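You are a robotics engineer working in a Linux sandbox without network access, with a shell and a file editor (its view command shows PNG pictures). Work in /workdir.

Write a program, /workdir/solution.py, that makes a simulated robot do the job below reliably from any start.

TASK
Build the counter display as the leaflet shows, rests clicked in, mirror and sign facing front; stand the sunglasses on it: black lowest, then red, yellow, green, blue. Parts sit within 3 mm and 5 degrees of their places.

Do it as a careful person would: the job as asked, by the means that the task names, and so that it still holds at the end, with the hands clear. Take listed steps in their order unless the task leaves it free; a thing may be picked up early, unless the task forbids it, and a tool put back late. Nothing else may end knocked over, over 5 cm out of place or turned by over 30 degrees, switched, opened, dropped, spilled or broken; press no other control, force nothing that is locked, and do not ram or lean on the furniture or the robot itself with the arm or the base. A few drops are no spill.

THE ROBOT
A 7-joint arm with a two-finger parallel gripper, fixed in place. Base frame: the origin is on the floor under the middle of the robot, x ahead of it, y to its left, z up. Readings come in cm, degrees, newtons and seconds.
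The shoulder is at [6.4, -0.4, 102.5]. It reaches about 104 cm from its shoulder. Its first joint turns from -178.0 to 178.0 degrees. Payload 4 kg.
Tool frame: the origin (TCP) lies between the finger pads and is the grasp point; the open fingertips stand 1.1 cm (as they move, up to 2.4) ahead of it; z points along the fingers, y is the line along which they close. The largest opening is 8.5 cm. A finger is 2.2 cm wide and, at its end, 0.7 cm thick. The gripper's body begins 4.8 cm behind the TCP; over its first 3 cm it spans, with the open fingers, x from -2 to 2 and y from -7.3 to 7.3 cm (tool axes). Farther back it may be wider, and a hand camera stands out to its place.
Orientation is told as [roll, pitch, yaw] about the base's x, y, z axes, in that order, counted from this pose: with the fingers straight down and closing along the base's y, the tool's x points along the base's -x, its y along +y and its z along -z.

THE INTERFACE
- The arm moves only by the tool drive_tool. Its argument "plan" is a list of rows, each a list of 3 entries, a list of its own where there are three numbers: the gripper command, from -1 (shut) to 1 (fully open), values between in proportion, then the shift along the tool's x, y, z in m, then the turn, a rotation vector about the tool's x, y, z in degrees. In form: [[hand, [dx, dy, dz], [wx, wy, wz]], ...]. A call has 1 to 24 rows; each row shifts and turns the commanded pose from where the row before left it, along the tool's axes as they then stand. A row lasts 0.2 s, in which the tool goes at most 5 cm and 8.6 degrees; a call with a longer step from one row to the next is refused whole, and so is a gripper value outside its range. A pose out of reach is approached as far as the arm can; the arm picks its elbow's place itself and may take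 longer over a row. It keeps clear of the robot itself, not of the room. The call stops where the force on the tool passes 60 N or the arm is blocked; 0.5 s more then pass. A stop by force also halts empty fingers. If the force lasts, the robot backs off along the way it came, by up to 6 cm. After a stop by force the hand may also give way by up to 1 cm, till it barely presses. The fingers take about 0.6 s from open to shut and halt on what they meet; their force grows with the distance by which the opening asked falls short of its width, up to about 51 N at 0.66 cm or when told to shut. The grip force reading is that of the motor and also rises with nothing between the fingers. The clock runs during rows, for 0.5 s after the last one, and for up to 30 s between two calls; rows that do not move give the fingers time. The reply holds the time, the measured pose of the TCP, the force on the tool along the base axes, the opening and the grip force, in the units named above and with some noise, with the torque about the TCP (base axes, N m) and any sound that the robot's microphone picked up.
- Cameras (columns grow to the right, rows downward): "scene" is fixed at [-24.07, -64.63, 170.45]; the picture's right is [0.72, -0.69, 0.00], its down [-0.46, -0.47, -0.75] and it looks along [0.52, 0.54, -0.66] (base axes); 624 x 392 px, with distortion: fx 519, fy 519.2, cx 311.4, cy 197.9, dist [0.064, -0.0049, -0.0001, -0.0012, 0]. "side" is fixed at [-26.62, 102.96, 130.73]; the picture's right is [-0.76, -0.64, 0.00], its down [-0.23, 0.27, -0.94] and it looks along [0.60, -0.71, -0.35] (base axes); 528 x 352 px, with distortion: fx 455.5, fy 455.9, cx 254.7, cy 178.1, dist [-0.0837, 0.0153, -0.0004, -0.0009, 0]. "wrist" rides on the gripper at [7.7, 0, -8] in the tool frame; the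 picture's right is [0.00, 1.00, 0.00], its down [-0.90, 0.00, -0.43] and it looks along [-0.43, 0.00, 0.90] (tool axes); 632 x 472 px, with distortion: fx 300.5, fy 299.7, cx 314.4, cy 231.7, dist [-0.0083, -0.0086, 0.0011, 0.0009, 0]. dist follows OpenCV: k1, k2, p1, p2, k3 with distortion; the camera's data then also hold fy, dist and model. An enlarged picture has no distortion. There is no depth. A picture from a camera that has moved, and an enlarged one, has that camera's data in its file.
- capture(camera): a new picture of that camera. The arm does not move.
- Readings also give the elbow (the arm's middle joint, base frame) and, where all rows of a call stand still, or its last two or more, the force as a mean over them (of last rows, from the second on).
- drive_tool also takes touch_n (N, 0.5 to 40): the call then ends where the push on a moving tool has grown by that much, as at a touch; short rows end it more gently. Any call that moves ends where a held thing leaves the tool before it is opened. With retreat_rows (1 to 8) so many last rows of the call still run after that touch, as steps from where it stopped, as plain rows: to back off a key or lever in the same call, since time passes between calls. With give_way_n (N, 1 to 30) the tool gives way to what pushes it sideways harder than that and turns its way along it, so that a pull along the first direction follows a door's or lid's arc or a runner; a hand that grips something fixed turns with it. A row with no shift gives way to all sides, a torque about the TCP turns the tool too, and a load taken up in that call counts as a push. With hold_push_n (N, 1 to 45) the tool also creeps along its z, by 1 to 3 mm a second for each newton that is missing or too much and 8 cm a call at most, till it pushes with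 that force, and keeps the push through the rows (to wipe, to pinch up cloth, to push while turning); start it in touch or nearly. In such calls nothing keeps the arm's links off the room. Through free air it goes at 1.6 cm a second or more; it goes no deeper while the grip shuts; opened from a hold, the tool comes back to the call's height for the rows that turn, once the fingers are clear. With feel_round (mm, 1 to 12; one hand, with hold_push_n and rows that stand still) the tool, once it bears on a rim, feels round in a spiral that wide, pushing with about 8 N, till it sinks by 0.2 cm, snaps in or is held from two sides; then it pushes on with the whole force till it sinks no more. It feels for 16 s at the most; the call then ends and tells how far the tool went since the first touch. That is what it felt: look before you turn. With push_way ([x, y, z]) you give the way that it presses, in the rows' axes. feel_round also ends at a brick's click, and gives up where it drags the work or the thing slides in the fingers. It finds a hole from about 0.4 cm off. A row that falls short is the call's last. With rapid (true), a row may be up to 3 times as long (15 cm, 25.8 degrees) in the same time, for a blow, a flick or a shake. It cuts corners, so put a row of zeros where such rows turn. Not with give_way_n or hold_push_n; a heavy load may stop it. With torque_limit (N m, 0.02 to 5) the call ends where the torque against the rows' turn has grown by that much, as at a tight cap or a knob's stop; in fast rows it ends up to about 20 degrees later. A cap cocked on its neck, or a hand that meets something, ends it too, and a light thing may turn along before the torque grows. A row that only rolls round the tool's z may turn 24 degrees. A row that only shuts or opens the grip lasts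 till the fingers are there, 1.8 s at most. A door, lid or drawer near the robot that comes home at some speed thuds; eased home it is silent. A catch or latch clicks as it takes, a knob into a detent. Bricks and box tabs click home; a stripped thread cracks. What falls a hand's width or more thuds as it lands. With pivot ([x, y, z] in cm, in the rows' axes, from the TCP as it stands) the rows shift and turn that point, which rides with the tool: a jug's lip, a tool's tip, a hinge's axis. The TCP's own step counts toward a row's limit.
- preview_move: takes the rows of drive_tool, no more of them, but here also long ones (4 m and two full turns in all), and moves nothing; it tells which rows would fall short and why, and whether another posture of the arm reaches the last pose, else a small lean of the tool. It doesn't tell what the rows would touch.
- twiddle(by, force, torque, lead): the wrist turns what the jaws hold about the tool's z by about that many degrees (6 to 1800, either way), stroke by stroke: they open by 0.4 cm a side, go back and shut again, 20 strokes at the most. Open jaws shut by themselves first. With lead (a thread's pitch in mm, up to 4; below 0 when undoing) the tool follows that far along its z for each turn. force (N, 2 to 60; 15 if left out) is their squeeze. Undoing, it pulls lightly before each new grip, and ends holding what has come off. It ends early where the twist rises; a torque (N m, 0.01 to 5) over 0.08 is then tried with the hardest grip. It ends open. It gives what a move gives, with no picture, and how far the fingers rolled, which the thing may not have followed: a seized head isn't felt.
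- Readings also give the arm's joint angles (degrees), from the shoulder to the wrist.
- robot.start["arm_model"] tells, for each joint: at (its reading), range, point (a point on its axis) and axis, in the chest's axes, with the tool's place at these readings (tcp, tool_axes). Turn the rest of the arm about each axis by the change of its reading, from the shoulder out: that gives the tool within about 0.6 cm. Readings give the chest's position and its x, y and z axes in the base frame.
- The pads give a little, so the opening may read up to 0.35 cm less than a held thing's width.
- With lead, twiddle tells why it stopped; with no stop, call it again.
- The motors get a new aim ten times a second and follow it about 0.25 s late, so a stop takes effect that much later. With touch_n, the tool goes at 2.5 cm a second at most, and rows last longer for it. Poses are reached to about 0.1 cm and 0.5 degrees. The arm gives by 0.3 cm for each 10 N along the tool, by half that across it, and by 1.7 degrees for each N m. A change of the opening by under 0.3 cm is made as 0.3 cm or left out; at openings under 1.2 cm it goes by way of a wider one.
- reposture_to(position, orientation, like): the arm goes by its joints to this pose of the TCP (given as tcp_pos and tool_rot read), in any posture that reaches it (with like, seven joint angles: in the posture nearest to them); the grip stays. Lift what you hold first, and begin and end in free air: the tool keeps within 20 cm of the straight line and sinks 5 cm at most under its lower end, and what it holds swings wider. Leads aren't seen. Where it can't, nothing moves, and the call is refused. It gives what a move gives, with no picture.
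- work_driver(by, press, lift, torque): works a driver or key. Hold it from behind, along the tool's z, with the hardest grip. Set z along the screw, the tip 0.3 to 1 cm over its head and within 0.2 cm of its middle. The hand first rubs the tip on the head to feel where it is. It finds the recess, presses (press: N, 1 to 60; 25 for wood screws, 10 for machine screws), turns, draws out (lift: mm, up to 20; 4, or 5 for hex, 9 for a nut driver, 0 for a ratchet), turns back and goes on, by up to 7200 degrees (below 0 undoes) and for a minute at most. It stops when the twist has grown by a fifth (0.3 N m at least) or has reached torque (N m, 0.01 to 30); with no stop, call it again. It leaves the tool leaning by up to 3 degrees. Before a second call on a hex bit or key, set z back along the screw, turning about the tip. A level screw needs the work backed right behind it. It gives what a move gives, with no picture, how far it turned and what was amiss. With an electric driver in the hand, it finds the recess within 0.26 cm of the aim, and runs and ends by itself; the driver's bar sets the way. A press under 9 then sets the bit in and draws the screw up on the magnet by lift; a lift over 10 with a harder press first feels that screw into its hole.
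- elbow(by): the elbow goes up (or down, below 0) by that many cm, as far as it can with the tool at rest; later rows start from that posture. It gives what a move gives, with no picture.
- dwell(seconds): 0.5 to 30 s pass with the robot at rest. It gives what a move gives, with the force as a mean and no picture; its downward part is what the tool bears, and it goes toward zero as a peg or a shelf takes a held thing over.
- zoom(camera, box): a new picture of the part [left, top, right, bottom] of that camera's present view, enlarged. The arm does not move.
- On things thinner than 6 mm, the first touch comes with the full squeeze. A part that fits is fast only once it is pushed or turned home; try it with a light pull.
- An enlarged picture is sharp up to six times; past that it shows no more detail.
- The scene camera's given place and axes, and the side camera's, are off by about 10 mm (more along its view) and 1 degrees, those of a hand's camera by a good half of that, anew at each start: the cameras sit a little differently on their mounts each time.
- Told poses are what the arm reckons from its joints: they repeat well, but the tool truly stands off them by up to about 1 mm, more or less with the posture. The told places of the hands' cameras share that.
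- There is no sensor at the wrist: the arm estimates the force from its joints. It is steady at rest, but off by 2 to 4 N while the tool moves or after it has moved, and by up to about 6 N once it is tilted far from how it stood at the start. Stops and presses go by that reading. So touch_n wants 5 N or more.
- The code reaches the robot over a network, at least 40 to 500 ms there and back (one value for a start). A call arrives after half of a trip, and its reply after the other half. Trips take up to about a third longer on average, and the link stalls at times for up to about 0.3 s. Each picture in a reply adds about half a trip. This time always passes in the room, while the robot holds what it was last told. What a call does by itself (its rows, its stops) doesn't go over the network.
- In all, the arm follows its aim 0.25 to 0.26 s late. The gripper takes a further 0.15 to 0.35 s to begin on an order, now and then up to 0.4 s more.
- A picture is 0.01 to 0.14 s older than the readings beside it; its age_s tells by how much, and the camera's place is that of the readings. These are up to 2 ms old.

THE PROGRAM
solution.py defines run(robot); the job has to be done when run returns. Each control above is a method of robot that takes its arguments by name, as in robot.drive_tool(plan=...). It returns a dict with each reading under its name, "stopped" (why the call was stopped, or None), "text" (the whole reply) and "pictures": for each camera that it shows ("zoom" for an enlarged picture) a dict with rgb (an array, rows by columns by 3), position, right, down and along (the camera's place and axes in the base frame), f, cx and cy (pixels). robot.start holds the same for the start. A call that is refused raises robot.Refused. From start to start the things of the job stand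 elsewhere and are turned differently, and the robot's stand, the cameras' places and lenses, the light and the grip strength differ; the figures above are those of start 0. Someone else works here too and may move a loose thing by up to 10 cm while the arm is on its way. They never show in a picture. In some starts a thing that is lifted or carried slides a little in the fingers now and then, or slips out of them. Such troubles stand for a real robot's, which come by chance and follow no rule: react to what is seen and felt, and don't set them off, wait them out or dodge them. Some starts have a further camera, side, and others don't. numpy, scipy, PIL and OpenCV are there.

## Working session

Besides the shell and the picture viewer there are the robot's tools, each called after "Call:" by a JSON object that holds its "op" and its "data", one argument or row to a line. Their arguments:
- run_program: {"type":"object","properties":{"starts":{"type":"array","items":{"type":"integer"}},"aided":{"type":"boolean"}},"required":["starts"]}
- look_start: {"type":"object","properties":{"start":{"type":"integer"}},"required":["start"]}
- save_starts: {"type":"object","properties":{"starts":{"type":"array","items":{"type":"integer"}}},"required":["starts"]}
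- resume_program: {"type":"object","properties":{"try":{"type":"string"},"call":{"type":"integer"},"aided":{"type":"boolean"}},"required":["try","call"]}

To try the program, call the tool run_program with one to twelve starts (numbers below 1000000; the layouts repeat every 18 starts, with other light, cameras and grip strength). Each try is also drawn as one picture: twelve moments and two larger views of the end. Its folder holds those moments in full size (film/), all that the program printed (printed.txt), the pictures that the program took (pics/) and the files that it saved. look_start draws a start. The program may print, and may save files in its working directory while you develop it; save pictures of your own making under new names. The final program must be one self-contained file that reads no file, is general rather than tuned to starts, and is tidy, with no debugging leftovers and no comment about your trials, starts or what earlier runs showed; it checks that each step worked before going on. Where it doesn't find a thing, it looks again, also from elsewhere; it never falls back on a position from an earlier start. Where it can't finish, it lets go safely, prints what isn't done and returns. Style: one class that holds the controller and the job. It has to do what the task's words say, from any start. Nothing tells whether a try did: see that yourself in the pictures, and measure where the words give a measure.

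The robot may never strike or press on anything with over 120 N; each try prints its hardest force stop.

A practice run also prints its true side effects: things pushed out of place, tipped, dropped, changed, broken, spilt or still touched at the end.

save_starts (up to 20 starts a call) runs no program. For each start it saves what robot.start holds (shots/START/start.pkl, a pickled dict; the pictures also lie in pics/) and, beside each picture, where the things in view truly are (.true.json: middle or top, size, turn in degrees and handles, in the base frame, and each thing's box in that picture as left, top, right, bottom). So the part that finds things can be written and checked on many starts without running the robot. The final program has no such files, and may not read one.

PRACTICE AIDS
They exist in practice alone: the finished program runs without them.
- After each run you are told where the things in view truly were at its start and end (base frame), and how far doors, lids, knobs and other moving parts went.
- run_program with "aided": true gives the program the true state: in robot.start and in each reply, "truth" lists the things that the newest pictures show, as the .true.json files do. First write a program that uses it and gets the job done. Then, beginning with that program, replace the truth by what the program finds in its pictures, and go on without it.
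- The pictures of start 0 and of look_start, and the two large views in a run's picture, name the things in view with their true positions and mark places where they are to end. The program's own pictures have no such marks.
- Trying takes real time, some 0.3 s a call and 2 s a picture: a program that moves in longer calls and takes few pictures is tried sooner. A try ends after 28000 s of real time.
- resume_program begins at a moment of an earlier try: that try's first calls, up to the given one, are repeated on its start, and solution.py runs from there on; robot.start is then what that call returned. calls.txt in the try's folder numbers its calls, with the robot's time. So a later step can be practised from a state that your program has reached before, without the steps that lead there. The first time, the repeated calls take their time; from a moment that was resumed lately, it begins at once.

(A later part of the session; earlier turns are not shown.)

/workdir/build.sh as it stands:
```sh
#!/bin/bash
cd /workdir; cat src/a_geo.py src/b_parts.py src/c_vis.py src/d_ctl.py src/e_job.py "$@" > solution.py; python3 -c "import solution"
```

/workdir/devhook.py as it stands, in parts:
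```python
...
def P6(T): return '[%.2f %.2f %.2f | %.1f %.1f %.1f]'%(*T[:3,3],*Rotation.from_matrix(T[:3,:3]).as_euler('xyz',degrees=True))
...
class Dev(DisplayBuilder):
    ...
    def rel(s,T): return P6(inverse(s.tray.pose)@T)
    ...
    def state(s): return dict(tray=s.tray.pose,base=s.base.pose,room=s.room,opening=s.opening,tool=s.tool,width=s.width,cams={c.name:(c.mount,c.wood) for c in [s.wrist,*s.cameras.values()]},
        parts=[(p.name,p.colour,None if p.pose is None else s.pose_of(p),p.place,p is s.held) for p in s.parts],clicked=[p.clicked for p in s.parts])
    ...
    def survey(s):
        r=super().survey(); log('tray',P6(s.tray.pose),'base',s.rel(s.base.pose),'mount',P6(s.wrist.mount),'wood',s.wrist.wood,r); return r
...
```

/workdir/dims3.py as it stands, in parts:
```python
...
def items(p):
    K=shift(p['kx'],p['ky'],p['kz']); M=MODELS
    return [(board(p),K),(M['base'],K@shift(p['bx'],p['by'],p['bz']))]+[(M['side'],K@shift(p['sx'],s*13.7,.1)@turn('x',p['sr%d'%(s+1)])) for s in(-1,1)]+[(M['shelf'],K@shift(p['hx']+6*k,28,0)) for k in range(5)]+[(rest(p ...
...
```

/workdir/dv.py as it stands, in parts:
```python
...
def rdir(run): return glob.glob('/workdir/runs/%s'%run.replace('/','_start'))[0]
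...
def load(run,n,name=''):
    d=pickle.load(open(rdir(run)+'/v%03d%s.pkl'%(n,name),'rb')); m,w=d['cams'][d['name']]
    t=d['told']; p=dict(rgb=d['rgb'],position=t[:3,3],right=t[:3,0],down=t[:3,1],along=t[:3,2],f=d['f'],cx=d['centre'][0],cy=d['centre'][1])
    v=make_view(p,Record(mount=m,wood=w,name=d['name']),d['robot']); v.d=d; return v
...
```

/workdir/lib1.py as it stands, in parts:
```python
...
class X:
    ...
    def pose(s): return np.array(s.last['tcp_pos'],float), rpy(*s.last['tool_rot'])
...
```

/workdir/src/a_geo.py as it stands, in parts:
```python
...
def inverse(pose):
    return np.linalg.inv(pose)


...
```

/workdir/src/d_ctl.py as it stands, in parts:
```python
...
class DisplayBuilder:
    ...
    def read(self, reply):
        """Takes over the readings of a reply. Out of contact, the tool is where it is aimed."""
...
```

```bash
cd /workdir && sed -n 381,720p src/e_job.py
```

```text
        """Brings the open fingers round the part, as long as it is seen to be where it was."""
        part, grip = move.part, move.grip
        hold = self.tool_for(part, grip, move.pick_tilt, False)
        self.opening = grip.width + grip.spread
        if not self.travel(self.eased(part.pose @ hold @ shift(0, 0, -5.5))):
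            self.doubt = self.tool[:3, 3]
            return False
        expected = part.pose
        if not self.recognise([self.look_at(part, expected)], part, expected, 0.7):
            self.doubt = part.pose[:3, 3]
            part.failed.append(grip)
            return False
        if max(np.divide(difference(expected, part.pose), (0.6, 5))) > 1:
            return False
        goal, free = part.pose @ hold, self.force
        if self.follow([self.eased(goal @ shift(0, 0, -back)) for back in (4.5, 2.5, 0)], pace=0.8, touch_n=9):
            self.settle(goal)
        self.unload(free)
        if difference(self.tool, goal)[0] < 0.45 and self.in_place(part):
            return True
        self.back_off(move)
        return False

    def in_place(self, part):
        """Tells whether a part that lies free is still between the fingers."""
        if any(difference(part.pose, self.tray.pose @ home)[0] < 1 for home in part.kind.homes) or part.place:
            return True
        expected = part.pose
        return (self.recognise([self.look_at(part, expected)], part, expected)
                and max(np.divide(difference(expected, part.pose), (0.5, 5))) < 1)

    def pick(self, move):
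        """Takes the part and draws it clear. Tells whether it is in the hand."""
        part, grip = move.part, move.grip
        if not self.approach(move):
            return False
        move.origin = part.pose
        self.set_opening(0.0)
        if 0.5 * grip.width < self.width < 1.2 * grip.width + 0.15:
            self.take_over(part, grip)
            if self.draw_out(part):
                return True
        self.release(grip.width + min(grip.spread, 1.1))
        self.back_off(move)
        return False

    def draw_out(self, part):
        """Draws the held part clear of where it stood, rocking it if it sticks."""
        top = self.tool[2, 3] + part.kind.lift
        for rock in (0, 4, -8, 8, -8, 8, -8):
            raised = shift(0, 0, min(top - self.tool[2, 3], 0.5 if rock else np.inf)) @ self.aim
            self.follow([self.eased(raised @ turn("y", rock))], pace=0.5, touch_n=14)
            if self.tool[2, 3] > top - 0.4 or self.hand_empty():
                return True
        return False

    def back_off(self, move):
        """Gives up a grip that has not worked."""
        move.part.failed.append(move.grip)
        self.doubt = move.part.pose[:3, 3]
        self.withdraw()

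    def hand_empty(self):
        return self.width < 0.12

    def take_over(self, part, grip):
        """Counts the part as held: flat between the pads, and along them where it was seen."""
        offset = untwist(inverse(self.tool) @ self.pose_of(part) @ grip.pose)
        self.held, part.pose = part, twist(offset * (1, 0, 1, 0, 1, 0)) @ inverse(grip.pose)
        self.built.pop(part.place, None)
        part.place = None

    def release(self, opening):
        part = self.held
        if part:
            pose, self.held = self.pose_of(part), None
            self.put(part, pose)
        self.set_opening(opening)

    def withdraw(self):
        """Draws the open fingers back along themselves."""
        self.follow([self.eased(self.aim @ shift(0, 0, -back)) for back in (2.5, 5)], pace=0.8, touch_n=12)

    def goal_of(self, move):
        return self.seat(move.place) if move.place else move.stage

    def carry_pose(self, move, height):
        """The tool's pose with the held part at this height over its goal."""
        tilt = about((0, 0, move.part.kind.nose), turn("y", -move.place_tilt))
        return shift(0, 0, height) @ self.goal_of(move) @ tilt @ inverse(move.part.pose)

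    def height_left(self, move):
        return self.tool[2, 3] - self.carry_pose(move, 0)[2, 3]

    def line_up(self, move, heights):
        """Brings the held part over its goal, by sight of both. Tells whether that has worked."""
        part = move.part
        for height in heights:
            if self.hand_empty() or (not self.travel(self.eased(self.carry_pose(move, part.kind.entry + height)))
                                     and self.stopped):
                return False
            views = [self.look_at(part, self.pose_of(part), self.goal_of(move), margin=2 + height)]
            if move.place:
                self.track_display(views[0], self.hosts(move.place), part)
            seen = self.track_held(views + self.far_views(part, self.pose_of(part), self.goal_of(move)))
        return seen

    def hover(self, move, aside=np.eye(4)):
        """Brings the part just over its seat, or beside it. Gives the force in free air."""
        pose = aside @ self.carry_pose(move, move.part.kind.entry + 0.5)
        self.follow([pose], pace=0.6)
        self.settle(pose)
        return self.force

    def touch_down(self, move, aside=np.eye(4)):
        self.follow([aside @ self.carry_pose(move, -0.25)], pace=0.3, touch_n=7)

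    def lower(self, move):
        """Lowers the part until it bears on something, and feels for its seat if it is not in it yet.
        Tells whether it is in, and gives the force in free air."""
        free, caught = self.hover(move), move.part.kind.caught
        self.touch_down(move)
        if self.height_left(move) > caught and not self.hand_empty():
            self.run_rows([self.aim] * 3, hold_push_n=9, feel_round=3.5, push_way=(-self.aim[2, :3]).tolist())
        return -0.5 < self.height_left(move) < caught, free

    def thread(self, move):
        """Sets the mirror on the posts just behind their slots, slides it along itself until its
        notches drop over them, and draws it forward into the slots, the end farther from the hand
        first. Tells whether it is in, and gives the force in free air."""
        goal, near = self.goal_of(move), np.copysign(1, move.grip.contact[1])
        lead = about((0, 8.2 * near, 1.4), turn("x", 0.5 * near) @ turn("z", -0.3 * near))
        aside = goal @ shift(0.55) @ lead @ inverse(goal)
        free = self.hover(move, aside)
        self.touch_down(move, aside)
        if self.height_left(move) > 3.1:
            self.wipe(goal[:3, 1], [0.1] * 6 + [-0.1] * 12, 0.8)
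        if self.height_left(move) > 3.1:
            return False, free
        return self.height_left(move) < 1.7 or self.wipe(goal[:3, 0], [-0.1] * 18, 0.17), free

    def wipe(self, way, steps, enough):
        """Bears down lightly on the mirror and slides it step by step, following it down where it
        drops. Tells whether both of its ends have sunk enough."""
        def ends():
            return apply(self.pose_of(self.held), [(0, -8.2, 1.4), (0, 8.2, 1.4)])[:, 2]

        self.lift(-0.3, pace=0.3)
        start, level = ends(), self.tool[2, 3]
        for step in steps:
            self.run_rows([shift(*step * way) @ self.aim])
            while level - self.tool[2, 3] > 0.1 and (start - ends()).min() < 1.2:
                drop, level = level - self.tool[2, 3], self.tool[2, 3]
                self.lift(-drop, pace=0.3)
            if (start - ends()).min() > enough or self.hand_empty():
                return not self.hand_empty()
        return False

    def press(self, free, limit):
        """Presses down, harder and harder, until something clicks."""
        for _ in range(8):
            load = self.force[2] - free[2]
            if "snap" in self.heard or load > limit - 3:
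                break
            self.lift(-min(0.6, (limit - load) / 24), pace=0.3)
        return "snap" in self.heard

    def set_upright(self, move):
        """Loosens the grip so that the part slides home, and pushes it upright if it went in tilted."""
        part, grip, tilt = move.part, move.grip, move.place_tilt
        contact = apply(self.pose_of(part), grip.contact)
        push = apply(self.goal_of(move) @ shift(0.2), grip.contact) - contact
        self.release(grip.width + min(grip.spread, 0.85))
        if tilt > 3 and move.place == ("mirror", 0):
            self.follow([self.eased(shift(*push[:2], 0) @ self.aim)], pace=0.3, touch_n=8)
            self.follow([self.eased(shift(-0.3, 0, 2.3) @ self.aim)], pace=0.6)
        self.put(part, self.goal_of(move))

    def insert(self, move):
        """Sets the held part into its place or on its stage, and lets go of it once it is in."""
        part = move.part
        for attempt in range(6):
            if not self.line_up(move, (2.2, 0.6)[attempt % 2:]):
                if self.hand_empty():
                    return False
                self.lift(1.5, pace=0.5)
                continue
            self.heard = ""
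            inside, free = self.thread(move) if move.place == ("mirror", 0) else self.lower(move)
            if self.hand_empty():
                return False
            if inside:
                if move.place and part.name == "rest":
                    part.clicked = self.press(free, 42)
                self.unload(free)
                self.set_upright(move)
                self.withdraw()
                return True
            self.unload(free)
            self.lift(part.kind.entry + 0.6 - self.height_left(move), pace=0.5)
        return False

    def put_back(self, move):
        """Sets the held part down where it was taken from."""
        move.place, move.stage, move.place_tilt = None, move.origin, move.pick_tilt
        if not self.insert(move) and not self.hand_empty():
            self.follow([self.carry_pose(move, 0)], pace=0.3, touch_n=7)
            self.set_upright(move)
            self.withdraw()
        move.part.failed.append(move.grip)
        self.doubt = move.origin[:3, 3]

    def carry_out(self, move):
        """Makes a move. Tells whether it has brought the part into a place on the display."""
        part = move.part
        if not self.pick(move):
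            return False
        if not self.insert(move) and not self.hand_empty():
            self.put_back(move)
        if self.held:
            self.lose(part)
            self.set_opening(3.0)
        elif move.place:
            self.built[move.place], part.place = part, move.place
        return part.place is not None

    def push_home(self, part):
        """Presses a rest that stands in its socket with the shut fingertips until it clicks."""
        tips = self.pose_of(part) @ shift(-0.5, 0, 1.9 + tip_ahead(0))
        self.opening = 0.0
        choices = [tips @ turn("z", heading) @ DOWN for heading in (180, 0)]
        goal = max(choices, key=lambda pose: self.gaps([shift(0, 0, 3) @ pose])[0])
        self.travel(shift(0, 0, 3) @ goal)
        self.heard, free = "", self.force
        self.follow([shift(0, 0, -0.3) @ goal], pace=0.4, touch_n=8)
        part.clicked = self.press(free, 54)
        self.unload(free)
        self.lift(4)

    def seated(self, place, views, thorough=False):
        """Tells whether the pictures show the part of this place in its seat; None if they don't
        show it at all."""
        part, seat = self.built[place], self.seat(place)
        finds = [self.sighting(views, part, shift(0, 0, rise) @ seat, (0.3, 0.3, 0.25, 2, 2, 2))
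                 for rise in (0, 0.7 * part.kind.entry)]
        if thorough:
            finds.append(hunt(views, part.shape, seat, level_stiffness((0.8, 0.8, 0.8, 5, 12, 5), part.shape, seat),
                              self.solids(part)))
        found = best_of(finds)
        if not self.borne_out(part, found):
            return None
        part.pose = found.pose
        middle = part.shape.edges.reshape(-1, 3).mean(0)
        distance = np.linalg.norm(apply(found.pose, middle) - apply(seat, middle))
        limits = (0.45, 7) if part.name == "glasses" else (0.28, 3.5)
        if distance > limits[0] or difference(found.pose, seat)[1] > limits[1]:
            return False
        part.pose = fit(views, [part.shape], seat, stiffness(part.kind.slack), self.solids(part), 0.3).pose
        return True

    def check(self, place):
        """Looks at a part that has just been set in, from more sides if in doubt, and presses a rest
        that has not clicked."""
        part = self.built[place]
        view = self.look_at(part, part.pose, margin=3)
        self.track_display(view, self.hosts(place), part)
        verdict = self.seated(place, [view] + self.far_views(part, part.pose))
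        if not verdict:
            points = self.outline(part, self.seat(place))
            views = self.look_round(points.mean(0), np.ptp(points, axis=0) / 2 + 2, 22)
            verdict = self.seated(place, views + self.far_views(part, part.pose), True)
        if verdict is None:
            self.lose(part)
        elif verdict and part.name == "rest" and not part.clicked:
            self.push_home(part)
        return verdict

    # ------------------------------------------------------------------------ the job

    def fill(self, place):
        """Brings a part into a place, with as many tries as it takes, within reason."""
        searches = 0
        for _ in range(10):
            if self.doubt is not None:
                self.clear_doubt()
            move = self.choose(place)
            if move is None:
                searches += 1
                if searches > 2:
                    break
                self.take_stock(self.overview())
            elif self.carry_out(move) and self.check(place):
                return True
        return False

    def inspect(self):
        """Looks over the whole display. Gives the places whose parts are no longer in them."""
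        views = self.look_round(apply(self.base.pose, (0, 0, 12)), (15, 10, 12), 36)
        self.track_display(views[1], [], None)
        doubtful = [place for place in PLACES if not self.seated(place, views)
                    and self.in_view(views, self.built[place], self.seat(place))]
        return [place for place in doubtful if not self.check(place)]

    def build(self):
        """Does the job. Gives the places that are not rightly filled."""
        if not any(self.survey() for _ in range(3)):
            return PLACES
        open_places = PLACES
        for _ in range(3):
            for index, place in enumerate(open_places):
                if not self.fill(place):
                    return open_places[index:]
            open_places = self.inspect()
            if not open_places or any(name in ("side", "shelf", "rest") for name, _ in open_places):
                break
        return open_places

    def finish(self):
        """Sets down what may still be in the hand, and draws the hand clear of the work."""
        if self.held:
            self.lift(self.tray.pose[2, 3] - self.tool[2, 3], pace=0.5, touch_n=7)
            self.release(self.width + 0.85)
            self.withdraw()
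        if self.tray.pose is not None:
            self.travel(self.eased(self.tray.pose @ shift(-8, 0, 40) @ turn("z", attitude(self.aim)[1]) @ DOWN))


def run(robot):
    builder = DisplayBuilder(robot)
    try:
        undone = builder.build()
    except robot.Refused as refusal:
        print("The robot refused a move:", refusal)
        undone = [place for place in PLACES if place not in builder.built]
    builder.finish()
    if undone:
        print("Not done:", ", ".join(f"{name} {number + 1}" for name, number in undone))
```

```bash
cd /workdir && sed -n 288,325p src/c_vis.py; cat dv.py; cat pl.py; cat devhook.py; cat resume.py; cat lg.sh; cat ed.py
```

```text
def colours_at(view, points):
    return sample(view.smooth, project(view, points)[0][None])[0] if len(points) else np.zeros((0, 3))


def tint_at(view, points, tint):
    return likeness(colours_at(view, points), tint, view.camera.wood)


def agreement(view, pans, things, solids_without):
    """For each small turn of the camera, how well the things show their tints where they should."""
    scores = np.zeros(len(pans))
    for thing in things:
        points = np.concatenate([apply(thing.pose @ box, RIMS) for box in grown(thing.shape.solids, -0.3)])
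        points = points[visible(view, points, solids_without(thing))]
        if len(points) > 20:
            local = apply(inverse(view.pose), points)
            turned = apply(view.pose, (local @ np.array(pans)[:, :3, :3]).reshape(-1, 3))
            pixels = project(view, turned)[0].reshape(len(pans), -1, 2)
            scores += likeness(sample(view.smooth, pixels), thing.shape.tint, view.camera.wood).mean(1)
    return scores


def laid_down(shape, pose, solids, ceiling):
    """The pose in which a shape comes to lie on those of the solids that stay under the ceiling."""
    points = np.concatenate([apply(pose @ box, RIMS) for box in grown(shape.solids, -0.1)])
    middle = points.mean(0)
    starts = np.c_[points[:, :2], np.full(len(points), ceiling)]
    depths = 10 * first_hit(starts, starts - (0, 0, 10), solids, 0)
    borne = (depths > 0) & (depths < 10)
    result = linprog([1, 0, 0], -np.c_[np.ones(len(points)), (points - middle)[:, :2]][borne],
                     (points[:, 2] - 0.1 - ceiling + depths)[borne], bounds=[(-3, 3), (-0.6, 0.6), (-0.6, 0.6)])
    rise, along_x, along_y = result.x if result.success else (0, 0, 0)
    return shift(0, 0, rise) @ about(middle, spin(np.arctan([along_y, -along_x, 0]))) @ pose


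def filling(views, shape, pose, solids):
"""dev helpers"""
import pickle,sys,json,glob
exec(''.join(open('/workdir/src/'+f).read() for f in ('a_geo.py','b_parts.py','c_vis.py','d_ctl.py','e_job.py')))
np.set_printoptions(precision=2,suppress=True,linewidth=170)
MODELS={k:v.shape for k,v in KINDS.items()}
MID=[(50.1,7.5),(55,12.5),(50,2.5),(60,17.5),(50,12.5),(60,12.5),(60,22.5),(45,17.5),(60,7.5),(60,12.5),(55,12.5),(50,2.5),(50,2.5),(65,7.5),(50,12.5),(55,12.5),(60,12.5),(60,17.5)]
def P6(T): return '[%.2f %.2f %.2f | %.1f %.1f %.1f]'%(*T[:3,3],*Rotation.from_matrix(T[:3,:3]).as_euler('xyz',degrees=True))
def sheet(ims,cols,scale=1,out='/workdir/v/a.png'):
    ims=[cv2.resize(i,(int(632*scale),int(472*scale)),interpolation=cv2.INTER_AREA) for i in ims]
    ims+=[ims[0]*0]*(-len(ims)%cols)
    cv2.imwrite(out,np.vstack([np.hstack(ims[i:i+cols]) for i in range(0,len(ims),cols)]))
def rdir(run): return glob.glob('/workdir/runs/%s'%run.replace('/','_start'))[0]
def restore(s,d):
    s.tray.pose,s.base.pose,s.room,s.opening=d['tray'],d['base'],d['room'],d['opening']
    for c in [s.wrist,*s.cameras.values()]:
        if c.name in d['cams']: c.mount,c.wood=d['cams'][c.name]
    s.built={}; s.held=None
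    for p,(n,c,pose,place,h),k in zip(s.parts,d['parts'],d['clicked']):
        p.pose,p.place,p.clicked=pose,place,k
        if place: s.built[place]=p
        if h: s.held=p; p.pose=inverse(d['tool'])@pose
    return s
def builder(run,d):
    n=int(run.split('/')[1]); f=f'/workdir/shots/{n}/start.pkl'
    s=DisplayBuilder(Record(start=pickle.load(open(f if glob.glob(f) else '/workdir/shots/0/start.pkl','rb')))); s.tool=s.aim=d['tool']; s.width=d['width']
    return restore(s,d)
def load(run,n,name=''):
    d=pickle.load(open(rdir(run)+'/v%03d%s.pkl'%(n,name),'rb')); m,w=d['cams'][d['name']]
    t=d['told']; p=dict(rgb=d['rgb'],position=t[:3,3],right=t[:3,0],down=t[:3,1],along=t[:3,2],f=d['f'],cx=d['centre'][0],cy=d['centre'][1])
    v=make_view(p,Record(mount=m,wood=w,name=d['name']),d['robot']); v.d=d; return v
def state(run,t): return builder(run,pickle.load(open(rdir(run)+'/s_%d.pkl'%t,'rb')))
def draw(v,s,things=None,im=None,col=(255,0,255)):
    im=v.rgb[:,:,::-1].copy() if im is None else im
    for t in things or s.things(s.tray):
        P,_=edge_samples(v,t.shape,s.pose_of(t),s.solids(),4)
        for q in project(v,apply(s.pose_of(t),P))[0]: cv2.circle(im,tuple(int(round(a*16)) for a in q),9,col,-1,cv2.LINE_AA,4)
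    return im
def show(items,cols=3,scale=.75,over=False):
    ims=[]
    for run,n,name in items:
        v=load(run,n,name); im=draw(v,builder(run,v.d)) if over else v.rgb[:,:,::-1].copy()
        cv2.putText(im,'%s %d%s'%(run,n,name),(5,22),0,.7,(0,255,0),2); ims.append(im)
    sheet(ims,cols,scale)
def nominal(n):
    s=DisplayBuilder(Record(start=pickle.load(open(f'/workdir/shots/{n}/start.pkl','rb'))))
    K=shift(MID[n][0]+.25,MID[n][1],74.92); s.set_kit(K,K)
    for p,i in zip([p for p in s.parts if p.name=='glasses'],(3,0,4,1,2)): p.pose=K@p.kind.homes[i]
    for i,p in enumerate(p for p in s.parts if p.name=='shelf'): p.pose=K@shift(-15.5+6*i,28,0)
    return s
def weights(v,s,p,pose):
    im=cv2.resize(v.rgb[:,:,::-1].copy(),None,fx=1,fy=1)
    for it in gather([v],[p.shape],pose,s.solids(p),.1):
        for q,w in zip(it.pixels,edge_pull(it,pose,.02)[2]): cv2.circle(im,tuple(int(round(a*16)) for a in q),20,(0,int(255*w),int(255*(1-w))),-1,cv2.LINE_AA,4)
    return im
import time
exec(open('/workdir/dv.py').read())
def desc(m):
    g=m.grip; d=g.pose[:3,2]; l=np.degrees(np.arctan2(d[0]+d[1],-d[2]))
    return '%s y%.0f l%.0f c%s t%d/%d $%.0f%s'%(m.part.name[:2],g.contact[1],l,'+-'[int(g.pose[0,0]+g.pose[1,0]<0)],m.pick_tilt,m.place_tilt,m.cost,'' if m.place else '>stage w%.1f'%g.width)
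def go(s):
    out=[]
    for place in PLACES:
        if place in s.built: continue
        for _ in range(4):
            m=s.choose(place)
            if not m: out.append('NONE %s'%(place,)); p=[p for p in s.parts if p.name==place[0] and p.place is None and p.colour in(None,GLASSES_ORDER[place[1]])][0]; break
            out.append(desc(m)); p=m.part
            if m.place: break
            p.pose=m.stage
        p.pose=s.seat(place); p.place=place; s.built[place]=p
    return out
if __name__=='__main__':
  for n in map(int,sys.argv[1:]):
    t=time.time(); print(n,' | '.join(go(nominal(n))),'%.1fs'%(time.time()-t))


import pickle, time, traceback
np.set_printoptions(precision=2,suppress=True,linewidth=170)
def S(f): return '%.2f/%.2f'%(f.support,f.weakest)
def P6(T): return '[%.2f %.2f %.2f | %.1f %.1f %.1f]'%(*T[:3,3],*Rotation.from_matrix(T[:3,:3]).as_euler('xyz',degrees=True))
LOG=open('log.txt','w'); CALLS=open('moves.txt','w')
def log(*a): print(*a,file=LOG,flush=True)
_fit=fit; LAST=[]
def fit(*a,**k):
    r=_fit(*a,**k); LAST.append(r); del LAST[:-9]; return r
_best=best_of; BEST=[0]
def best_of(F): BEST[0]=_best(F); return BEST[0]
class Spy:
    def __init__(s,robot): s.r=robot; s.truth=robot.start.get('truth') or []; s.n=0
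    def __getattr__(s,k):
        f=getattr(s.r,k)
        if k in('start','Refused'): return f
        def g(**a):
            s.n+=1; r=f(**a)
            if k!='zoom': print(s.n,k[:6],len(a.get('plan',[])),*[x for x in a if x!='plan'],'t%.1f'%r['t'],r['tcp_pos'],r['tool_rot'],'F',r['force'],'w',r['width'],(r.get('stopped') or '')[:50],file=CALLS,flush=True)
            if k=='zoom' and a['camera']=='wrist': s.truth=r.get('truth') or []
            return r
        return g
class Dev(DisplayBuilder):
    n=0; notes=[]
    def __init__(s,robot): super().__init__(Spy(robot))
    def rel(s,T): return P6(inverse(s.tray.pose)@T)
    def note(s,*a): Dev.notes.append(' '.join(map(str,a))+' t%.0f'%s.last['t'])
    def tr(s,p):
        if p.pose is None: return ''
        e=p.shape.edges.reshape(-1,3); c=apply(s.pose_of(p),(e.min(0)+e.max(0))/2)
        T=[t for t in s.robot.truth if p.name in t['name'] and (p.colour or '') in t['name']]
        if not T: return ''
        t=min(T,key=lambda t:np.linalg.norm(t['centre']-c))
        if p.name=='rest' and np.linalg.norm(t['centre']-c)>2: return ''
        return 'TRUE%s y%.0f t%d'%((t['centre']-c).round(2),t['yaw'],t['tilt'])
    def state(s): return dict(tray=s.tray.pose,base=s.base.pose,room=s.room,opening=s.opening,tool=s.tool,width=s.width,cams={c.name:(c.mount,c.wood) for c in [s.wrist,*s.cameras.values()]},
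        parts=[(p.name,p.colour,None if p.pose is None else s.pose_of(p),p.place,p is s.held) for p in s.parts],clicked=[p.clicked for p in s.parts])
    def look(s,*a,**k):
        v=super().look(*a,**k); w=v.camera is s.wrist; Dev.n+=w
        pickle.dump(dict(rgb=v.rgb,told=v.told,f=v.f,centre=v.centre,robot=v.robot,name=v.camera.name,truth=s.robot.truth,call=s.robot.n,**s.state()),open('v%03d%s.pkl'%(Dev.n,'' if w else v.camera.name),'wb'))
        if w: log('   v%d t%.0f c%d'%(Dev.n,s.last['t'],s.robot.n),'q',s.joints.round().astype(int),'w',s.width)
        return v
    def read(s,r):
        super().read(r); s.last=r
        if (r.get('stopped') and 'as was asked' not in r['stopped']) or s.fell_short or 'heard' in r.get('text',''): log('   ! t%.1f'%r['t'],r['tcp_pos'],r['force'],'w',r['width'],[l[:75] for l in r['text'].split('\n') if l.startswith(('stopp','out','heard','fel'))])
        if 'left the tool' in (r.get('stopped') or '') and getattr(s,'held',None): s.note('SLIP',s.held.name)
        if 'thud' in r.get('text',''): s.note('thud')
    def set_up_camera(s,c):
        r=super().set_up_camera(c); log('camera',c.name,r,'%.2f %d'%(LAST[-1].support,LAST[-1].count),P6(c.mount),c.wood); return r
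    def steadied(s,v,play,*a):
        p=v.pose; r=super().steadied(v,play,*a)
        if play[0]<.5: log('   far',v.camera.name,'%.2f %d'%(r.support,r.count),(inverse(p)@v.pose)[:3,3])
        return r
    def survey(s):
        r=super().survey(); log('tray',P6(s.tray.pose),'base',s.rel(s.base.pose),'mount',P6(s.wrist.mount),'wood',s.wrist.wood,r); return r
    def take_stock(s,views):
        old=[p.pose for p in s.parts]; r=super().take_stock(views); log('STOCK',r,len(views),'v%d'%Dev.n)
        for p,o in zip(s.parts,old):
            if p.place is None and (o is None or p.pose is None or max(np.divide(difference(o,p.pose),(.6,5)))>1): log('  stock',p.name,p.colour or '',None if p.pose is None else s.rel(p.pose),s.tr(p))
        if not r: s.note('lost',*[p.name for p in s.parts if p.pose is None])
        return r
    def choose(s,place):
        t=time.time(); m=super().choose(place); pickle.dump(dict(call=s.robot.n,**s.state()),open('s_%.0f.pkl'%s.last['t'],'wb'))
        if m: log('MOVE t%.0f c%d'%(s.last['t'],s.robot.n),*place,'from',s.rel(m.part.pose),'grip',m.grip.width,m.grip.contact,'dir',m.grip.pose[:3,2],'cam',m.grip.pose[:3,0].round(),'tilts',m.pick_tilt,m.place_tilt,'cost %.1f'%m.cost,'' if m.place else 'stage '+s.rel(m.stage))
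        else: log('NO MOVE',place); s.note('nomove',*place)
        return m
    def recognise(s,views,part,pose,reach=.5):
        r=super().recognise(views,part,pose,reach)
        F=sorted(LAST[-1-(part.name=='shelf'):],key=lambda f:-f.support)
        if len(views)<3 or not r: log('   seen' if len(views)<3 else '  stock not',part.name,r,*map(S,F),F[0].count,P6(inverse(pose)@F[0].pose),s.tr(part))
        return r
    def pick(s,m):
        r=super().pick(m); log('   picked',r,'w',s.width,'F',s.force)
        if not r: s.note('nopick',m.part.name)
        return r
    def track_held(s,v):
        a=s.held.pose; r=super().track_held(v); log('   held',r,S(LAST[-2]),S(LAST[-1]),LAST[-1].count,P6(inverse(a)@s.held.pose),'slid',P6(inverse(s.tool@a)@LAST[-1].pose),s.tr(s.held)); return r
    def track_display(s,v,hosts,without):
        a=s.base.pose; r=super().track_display(v,hosts,without); f=LAST[-1-len(hosts)*r]
        log('   disp',r,'%.2f %d'%(f.support,f.count),P6(inverse(a)@s.base.pose),*[s.tr(h) for h in hosts]); return r
    def lower(s,m,*a):
        r,f=super().lower(m,*a); log('   lowered left %.2f'%s.height_left(m),'F',s.force-f,'lat',(s.tool-s.carry_pose(m,0))[:2,3])
        if not r: s.note('retry',m.part.name)
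        return r,f
    def thread(s,m):
        r,f=super().thread(m); log('   threaded',r,'left %.2f'%s.height_left(m),'F',s.force-f,'lat',(s.tool-s.carry_pose(m,0))[:2,3])
        if not r: s.note('retry',m.part.name)
        return r,f
    def wipe(s,way,steps,e):
        n=s.robot.n; r=super().wipe(way,steps,e); log('   wipe','xy'[int(abs(way[1])>.5)],r,'calls',n,s.robot.n); return r
    def press(s,free,limit):
        z=s.tool[2,3]; r=super().press(free,limit); log('   press',r,'F',s.force-free,'dz %.2f'%(s.tool[2,3]-z))
        if not r: s.note('noclick')
        return r
    def seated(s,place,views,*a):
        r=super().seated(place,views,*a); f=BEST[0]
        log('   seated',r,S(f),f.count,P6(inverse(s.seat(place))@f.pose),s.tr(s.built[place]))
        if not r: s.note('unseated',*place,r)
        return r
DisplayBuilder=Dev; _run=run
def run(robot):
    t=time.time()
    if 'arm_model' in robot.start: pickle.dump(robot.start,open('start.pkl','wb'))
    try: _run(robot)
    except Exception: log(traceback.format_exc()); print(traceback.format_exc()[-300:])
    print('notes',Dev.notes[:14],'real %.0f'%(time.time()-t))

import glob
def rdir(run): return glob.glob('/workdir/runs/%s'%run.replace('/','_start'))[0]
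def restore(s,d):
    s.tray.pose,s.base.pose,s.room,s.opening=d['tray'],d['base'],d['room'],d['opening']
    for c in [s.wrist,*s.cameras.values()]:
        if c.name in d['cams']: c.mount,c.wood=d['cams'][c.name]
    s.built={}; s.held=None
    for p,(n,c,pose,place,h),k in zip(s.parts,d['parts'],d['clicked']):
        p.pose,p.place,p.clicked=pose,place,k
        if place: s.built[place]=p
        if h: s.held=p; p.pose=inverse(d['tool'])@pose
    return s

def resumed(robot,run,t):
    n=int(run.split('/')[1]); real=robot.start
    class R:
        start=pickle.load(open(f'/workdir/shots/{n}/start.pkl' if n<18 else rdir(run)+'/start.pkl','rb'))
        def __getattr__(s,k): return getattr(robot,k)
    s=Dev(R()); s.read(real); d=pickle.load(open(rdir(run)+'/s_%d.pkl'%t,'rb')); restore(s,d); s.robot.n=d['call']
    s.cameras={k:c for k,c in s.cameras.items() if k in d['cams']}
    return s
SHOTS=[]
def snap(s,part,label,cams=('side',),margin=3):
    for c in cams:
        v=DisplayBuilder.__mro__[1].look(s,s.outline(part,s.pose_of(part)),margin,s.cameras.get(c))
        im=v.rgb[:,:,::-1].copy(); cv2.putText(im,label,(5,25),0,.8,(0,255,0),2); SHOTS.append(cv2.resize(im,(420,290),interpolation=cv2.INTER_AREA))
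    ims=SHOTS+[SHOTS[0]*0]*(-len(SHOTS)%3)
    cv2.imwrite('sheet.png',np.vstack([np.hstack(ims[i:i+3]) for i in range(0,len(ims),3)]))
def guarded(f):
    def run(robot):
        global _run
        _run=f; _devrun(robot)
    return run
_devrun=run
#!/bin/bash
# lg.sh RUN START PATTERN [N]
grep -v "far s" /workdir/runs/$1_start$2/log.txt | sed -n "/$3/,\$p" | cut -c1-${5:-200} | head -${4:-40}
def sub(f,a,b,n=1):
    f='/workdir/src/'+{'a':'a_geo','b':'b_parts','c':'c_vis','d':'d_ctl','e':'e_job'}[f]+'.py' if len(f)==1 else f
    s=open(f).read(); assert s.count(a)>=1,(f,a); open(f,'w').write(s.replace(a,b,n))
def between(f,a,b,new):
    f='/workdir/src/'+{'a':'a_geo','b':'b_parts','c':'c_vis','d':'d_ctl','e':'e_job'}[f]+'.py' if len(f)==1 else f
    s=open(f).read(); i=s.index(a); j=s.index(b,i+1); open(f,'w').write(s[:i]+new+s[j:])
```

```bash
cd /workdir; ls runs | tail -40; python3 - <<'E'
import json,glob
for n in range(18):
    T={}
    for f in glob.glob(f'shots/{n}/pics/*.true.json')+glob.glob(f'shots/{n}/*.true.json'):
        d=json.load(open(f))
        for t in (d if isinstance(d,list) else d.get('things',d)):
            T[t['name']]=t
    print(n,[ (k,v.get('centre'),v.get('yaw'),v.get('tilt')) for k,v in T.items() if 'rest' in k and v.get('tilt',0)>10])
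E
```

```text
002_start1
003_start0
004_start0
005_start0
006_start0
007_start0
008_start0
009_start0
010_start0
011_start0
012_start0
013_start14
014_start14
015_start0
016_start0
017_start0
017_start12
017_start3
018_start0
018_start1
018_start13
018_start2
018_start4
018_start8
019_start0
019_start1
019_start13
019_start2
019_start3
019_start8
020_start0
021_start3
022_start13
023_start0
024_start13
025_start13
026_start13
027_start0
0 []
1 []
2 []
3 []
4 []
5 []
6 []
7 []
8 []
9 []
10 []
11 []
12 []
13 []
14 []
15 [('nose rest', [45.1, -23.2, 75.9], -49.0, 90)]
16 []
17 []
```

```bash
cd /workdir && cat > t8.py <<'E'
exec(open('/workdir/pl.py').read())
s=state('019/1',251)
for p in s.parts:
    if p.name=='rest': print(P6(inverse(s.tray.pose)@p.pose))
import os
print(sorted(os.listdir(rdir('019/1')))[:60])
E
python3 t8.py; python3 - <<'E'
import cv2,numpy as np
ims=[]
for n in (1,2,4,5,9,11,14,15,17):
    im=cv2.imread(f'/workdir/shots/{n}/pics/000_scene.png')
    ims.append(im)
print([i.shape for i in ims])
E
```

```text
[-14.98 -37.94 0.90 | -0.0 -0.0 0.2]
[-8.95 -37.96 0.91 | -0.0 -0.0 -0.4]
[-2.96 -37.95 0.90 | -0.0 -0.0 -0.5]
[3.04 -37.95 0.89 | -0.0 -0.0 -0.4]
[12.13 -38.31 0.98 | 141.3 -90.0 171.2]
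['calls.txt', 'film', 'film.png', 'log.txt', 'moves.txt', 'pics', 'printed.txt', 's_102.pkl', 's_128.pkl', 's_161.pkl', 's_187.pkl', 's_214.pkl', 's_251.pkl', 's_256.pkl', 's_283.pkl', 's_291.pkl', 's_318.pkl', 's_326.pkl', 's_54.pkl', 'solution.py', 'v001.pkl', 'v002.pkl', 'v003.pkl', 'v004.pkl', 'v005.pkl', 'v006.pkl', 'v007.pkl', 'v007scene.pkl', 'v007side.pkl', 'v008.pkl', 'v009.pkl', 'v009scene.pkl', 'v009side.pkl', 'v010.pkl', 'v010scene.pkl', 'v010side.pkl', 'v011.pkl', 'v011scene.pkl', 'v011side.pkl', 'v012.pkl', 'v013.pkl', 'v013scene.pkl', 'v013side.pkl', 'v014.pkl', 'v014scene.pkl', 'v014side.pkl', 'v015.pkl', 'v015scene.pkl', 'v015side.pkl', 'v016.pkl', 'v017.pkl', 'v018.pkl', 'v019.pkl', 'v020.pkl', 'v021.pkl', 'v022.pkl', 'v022scene.pkl', 'v022side.pkl', 'v023.pkl', 'v023scene.pkl']
[(392, 624, 3), (392, 624, 3), (392, 624, 3), (392, 624, 3), (392, 624, 3), (392, 624, 3), (392, 624, 3), (392, 624, 3), (392, 624, 3)]
```

```bash
cd /workdir && cat > e2.py <<'E'

@guarded
def run(robot):
    s=Dev(robot)
    ok=[s.survey()]
    if not ok[0]: ok.append(s.survey())
    pickle.dump(dict(call=s.robot.n,**s.state()),open('s_0.pkl','wb'))
    print(ok,list(s.cameras),'t',s.last['t'])
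    for p in s.parts:
        if p.pose is None: print('missing',p.name)
        elif p.name=='rest' and p.pose[2,2]<.9: print('rest',s.rel(p.pose))
        elif p.name=='shelf':
            q=inverse(s.tray.pose)@p.pose
            if abs(q[0,1])>.05 or abs(q[1,3]-28)>1 or q[2,2]<.99: print('shelf',s.rel(p.pose))
E
./build.sh devhook.py resume.py e2.py; rm -f log.txt moves.txt
```

```text
(no output)
```

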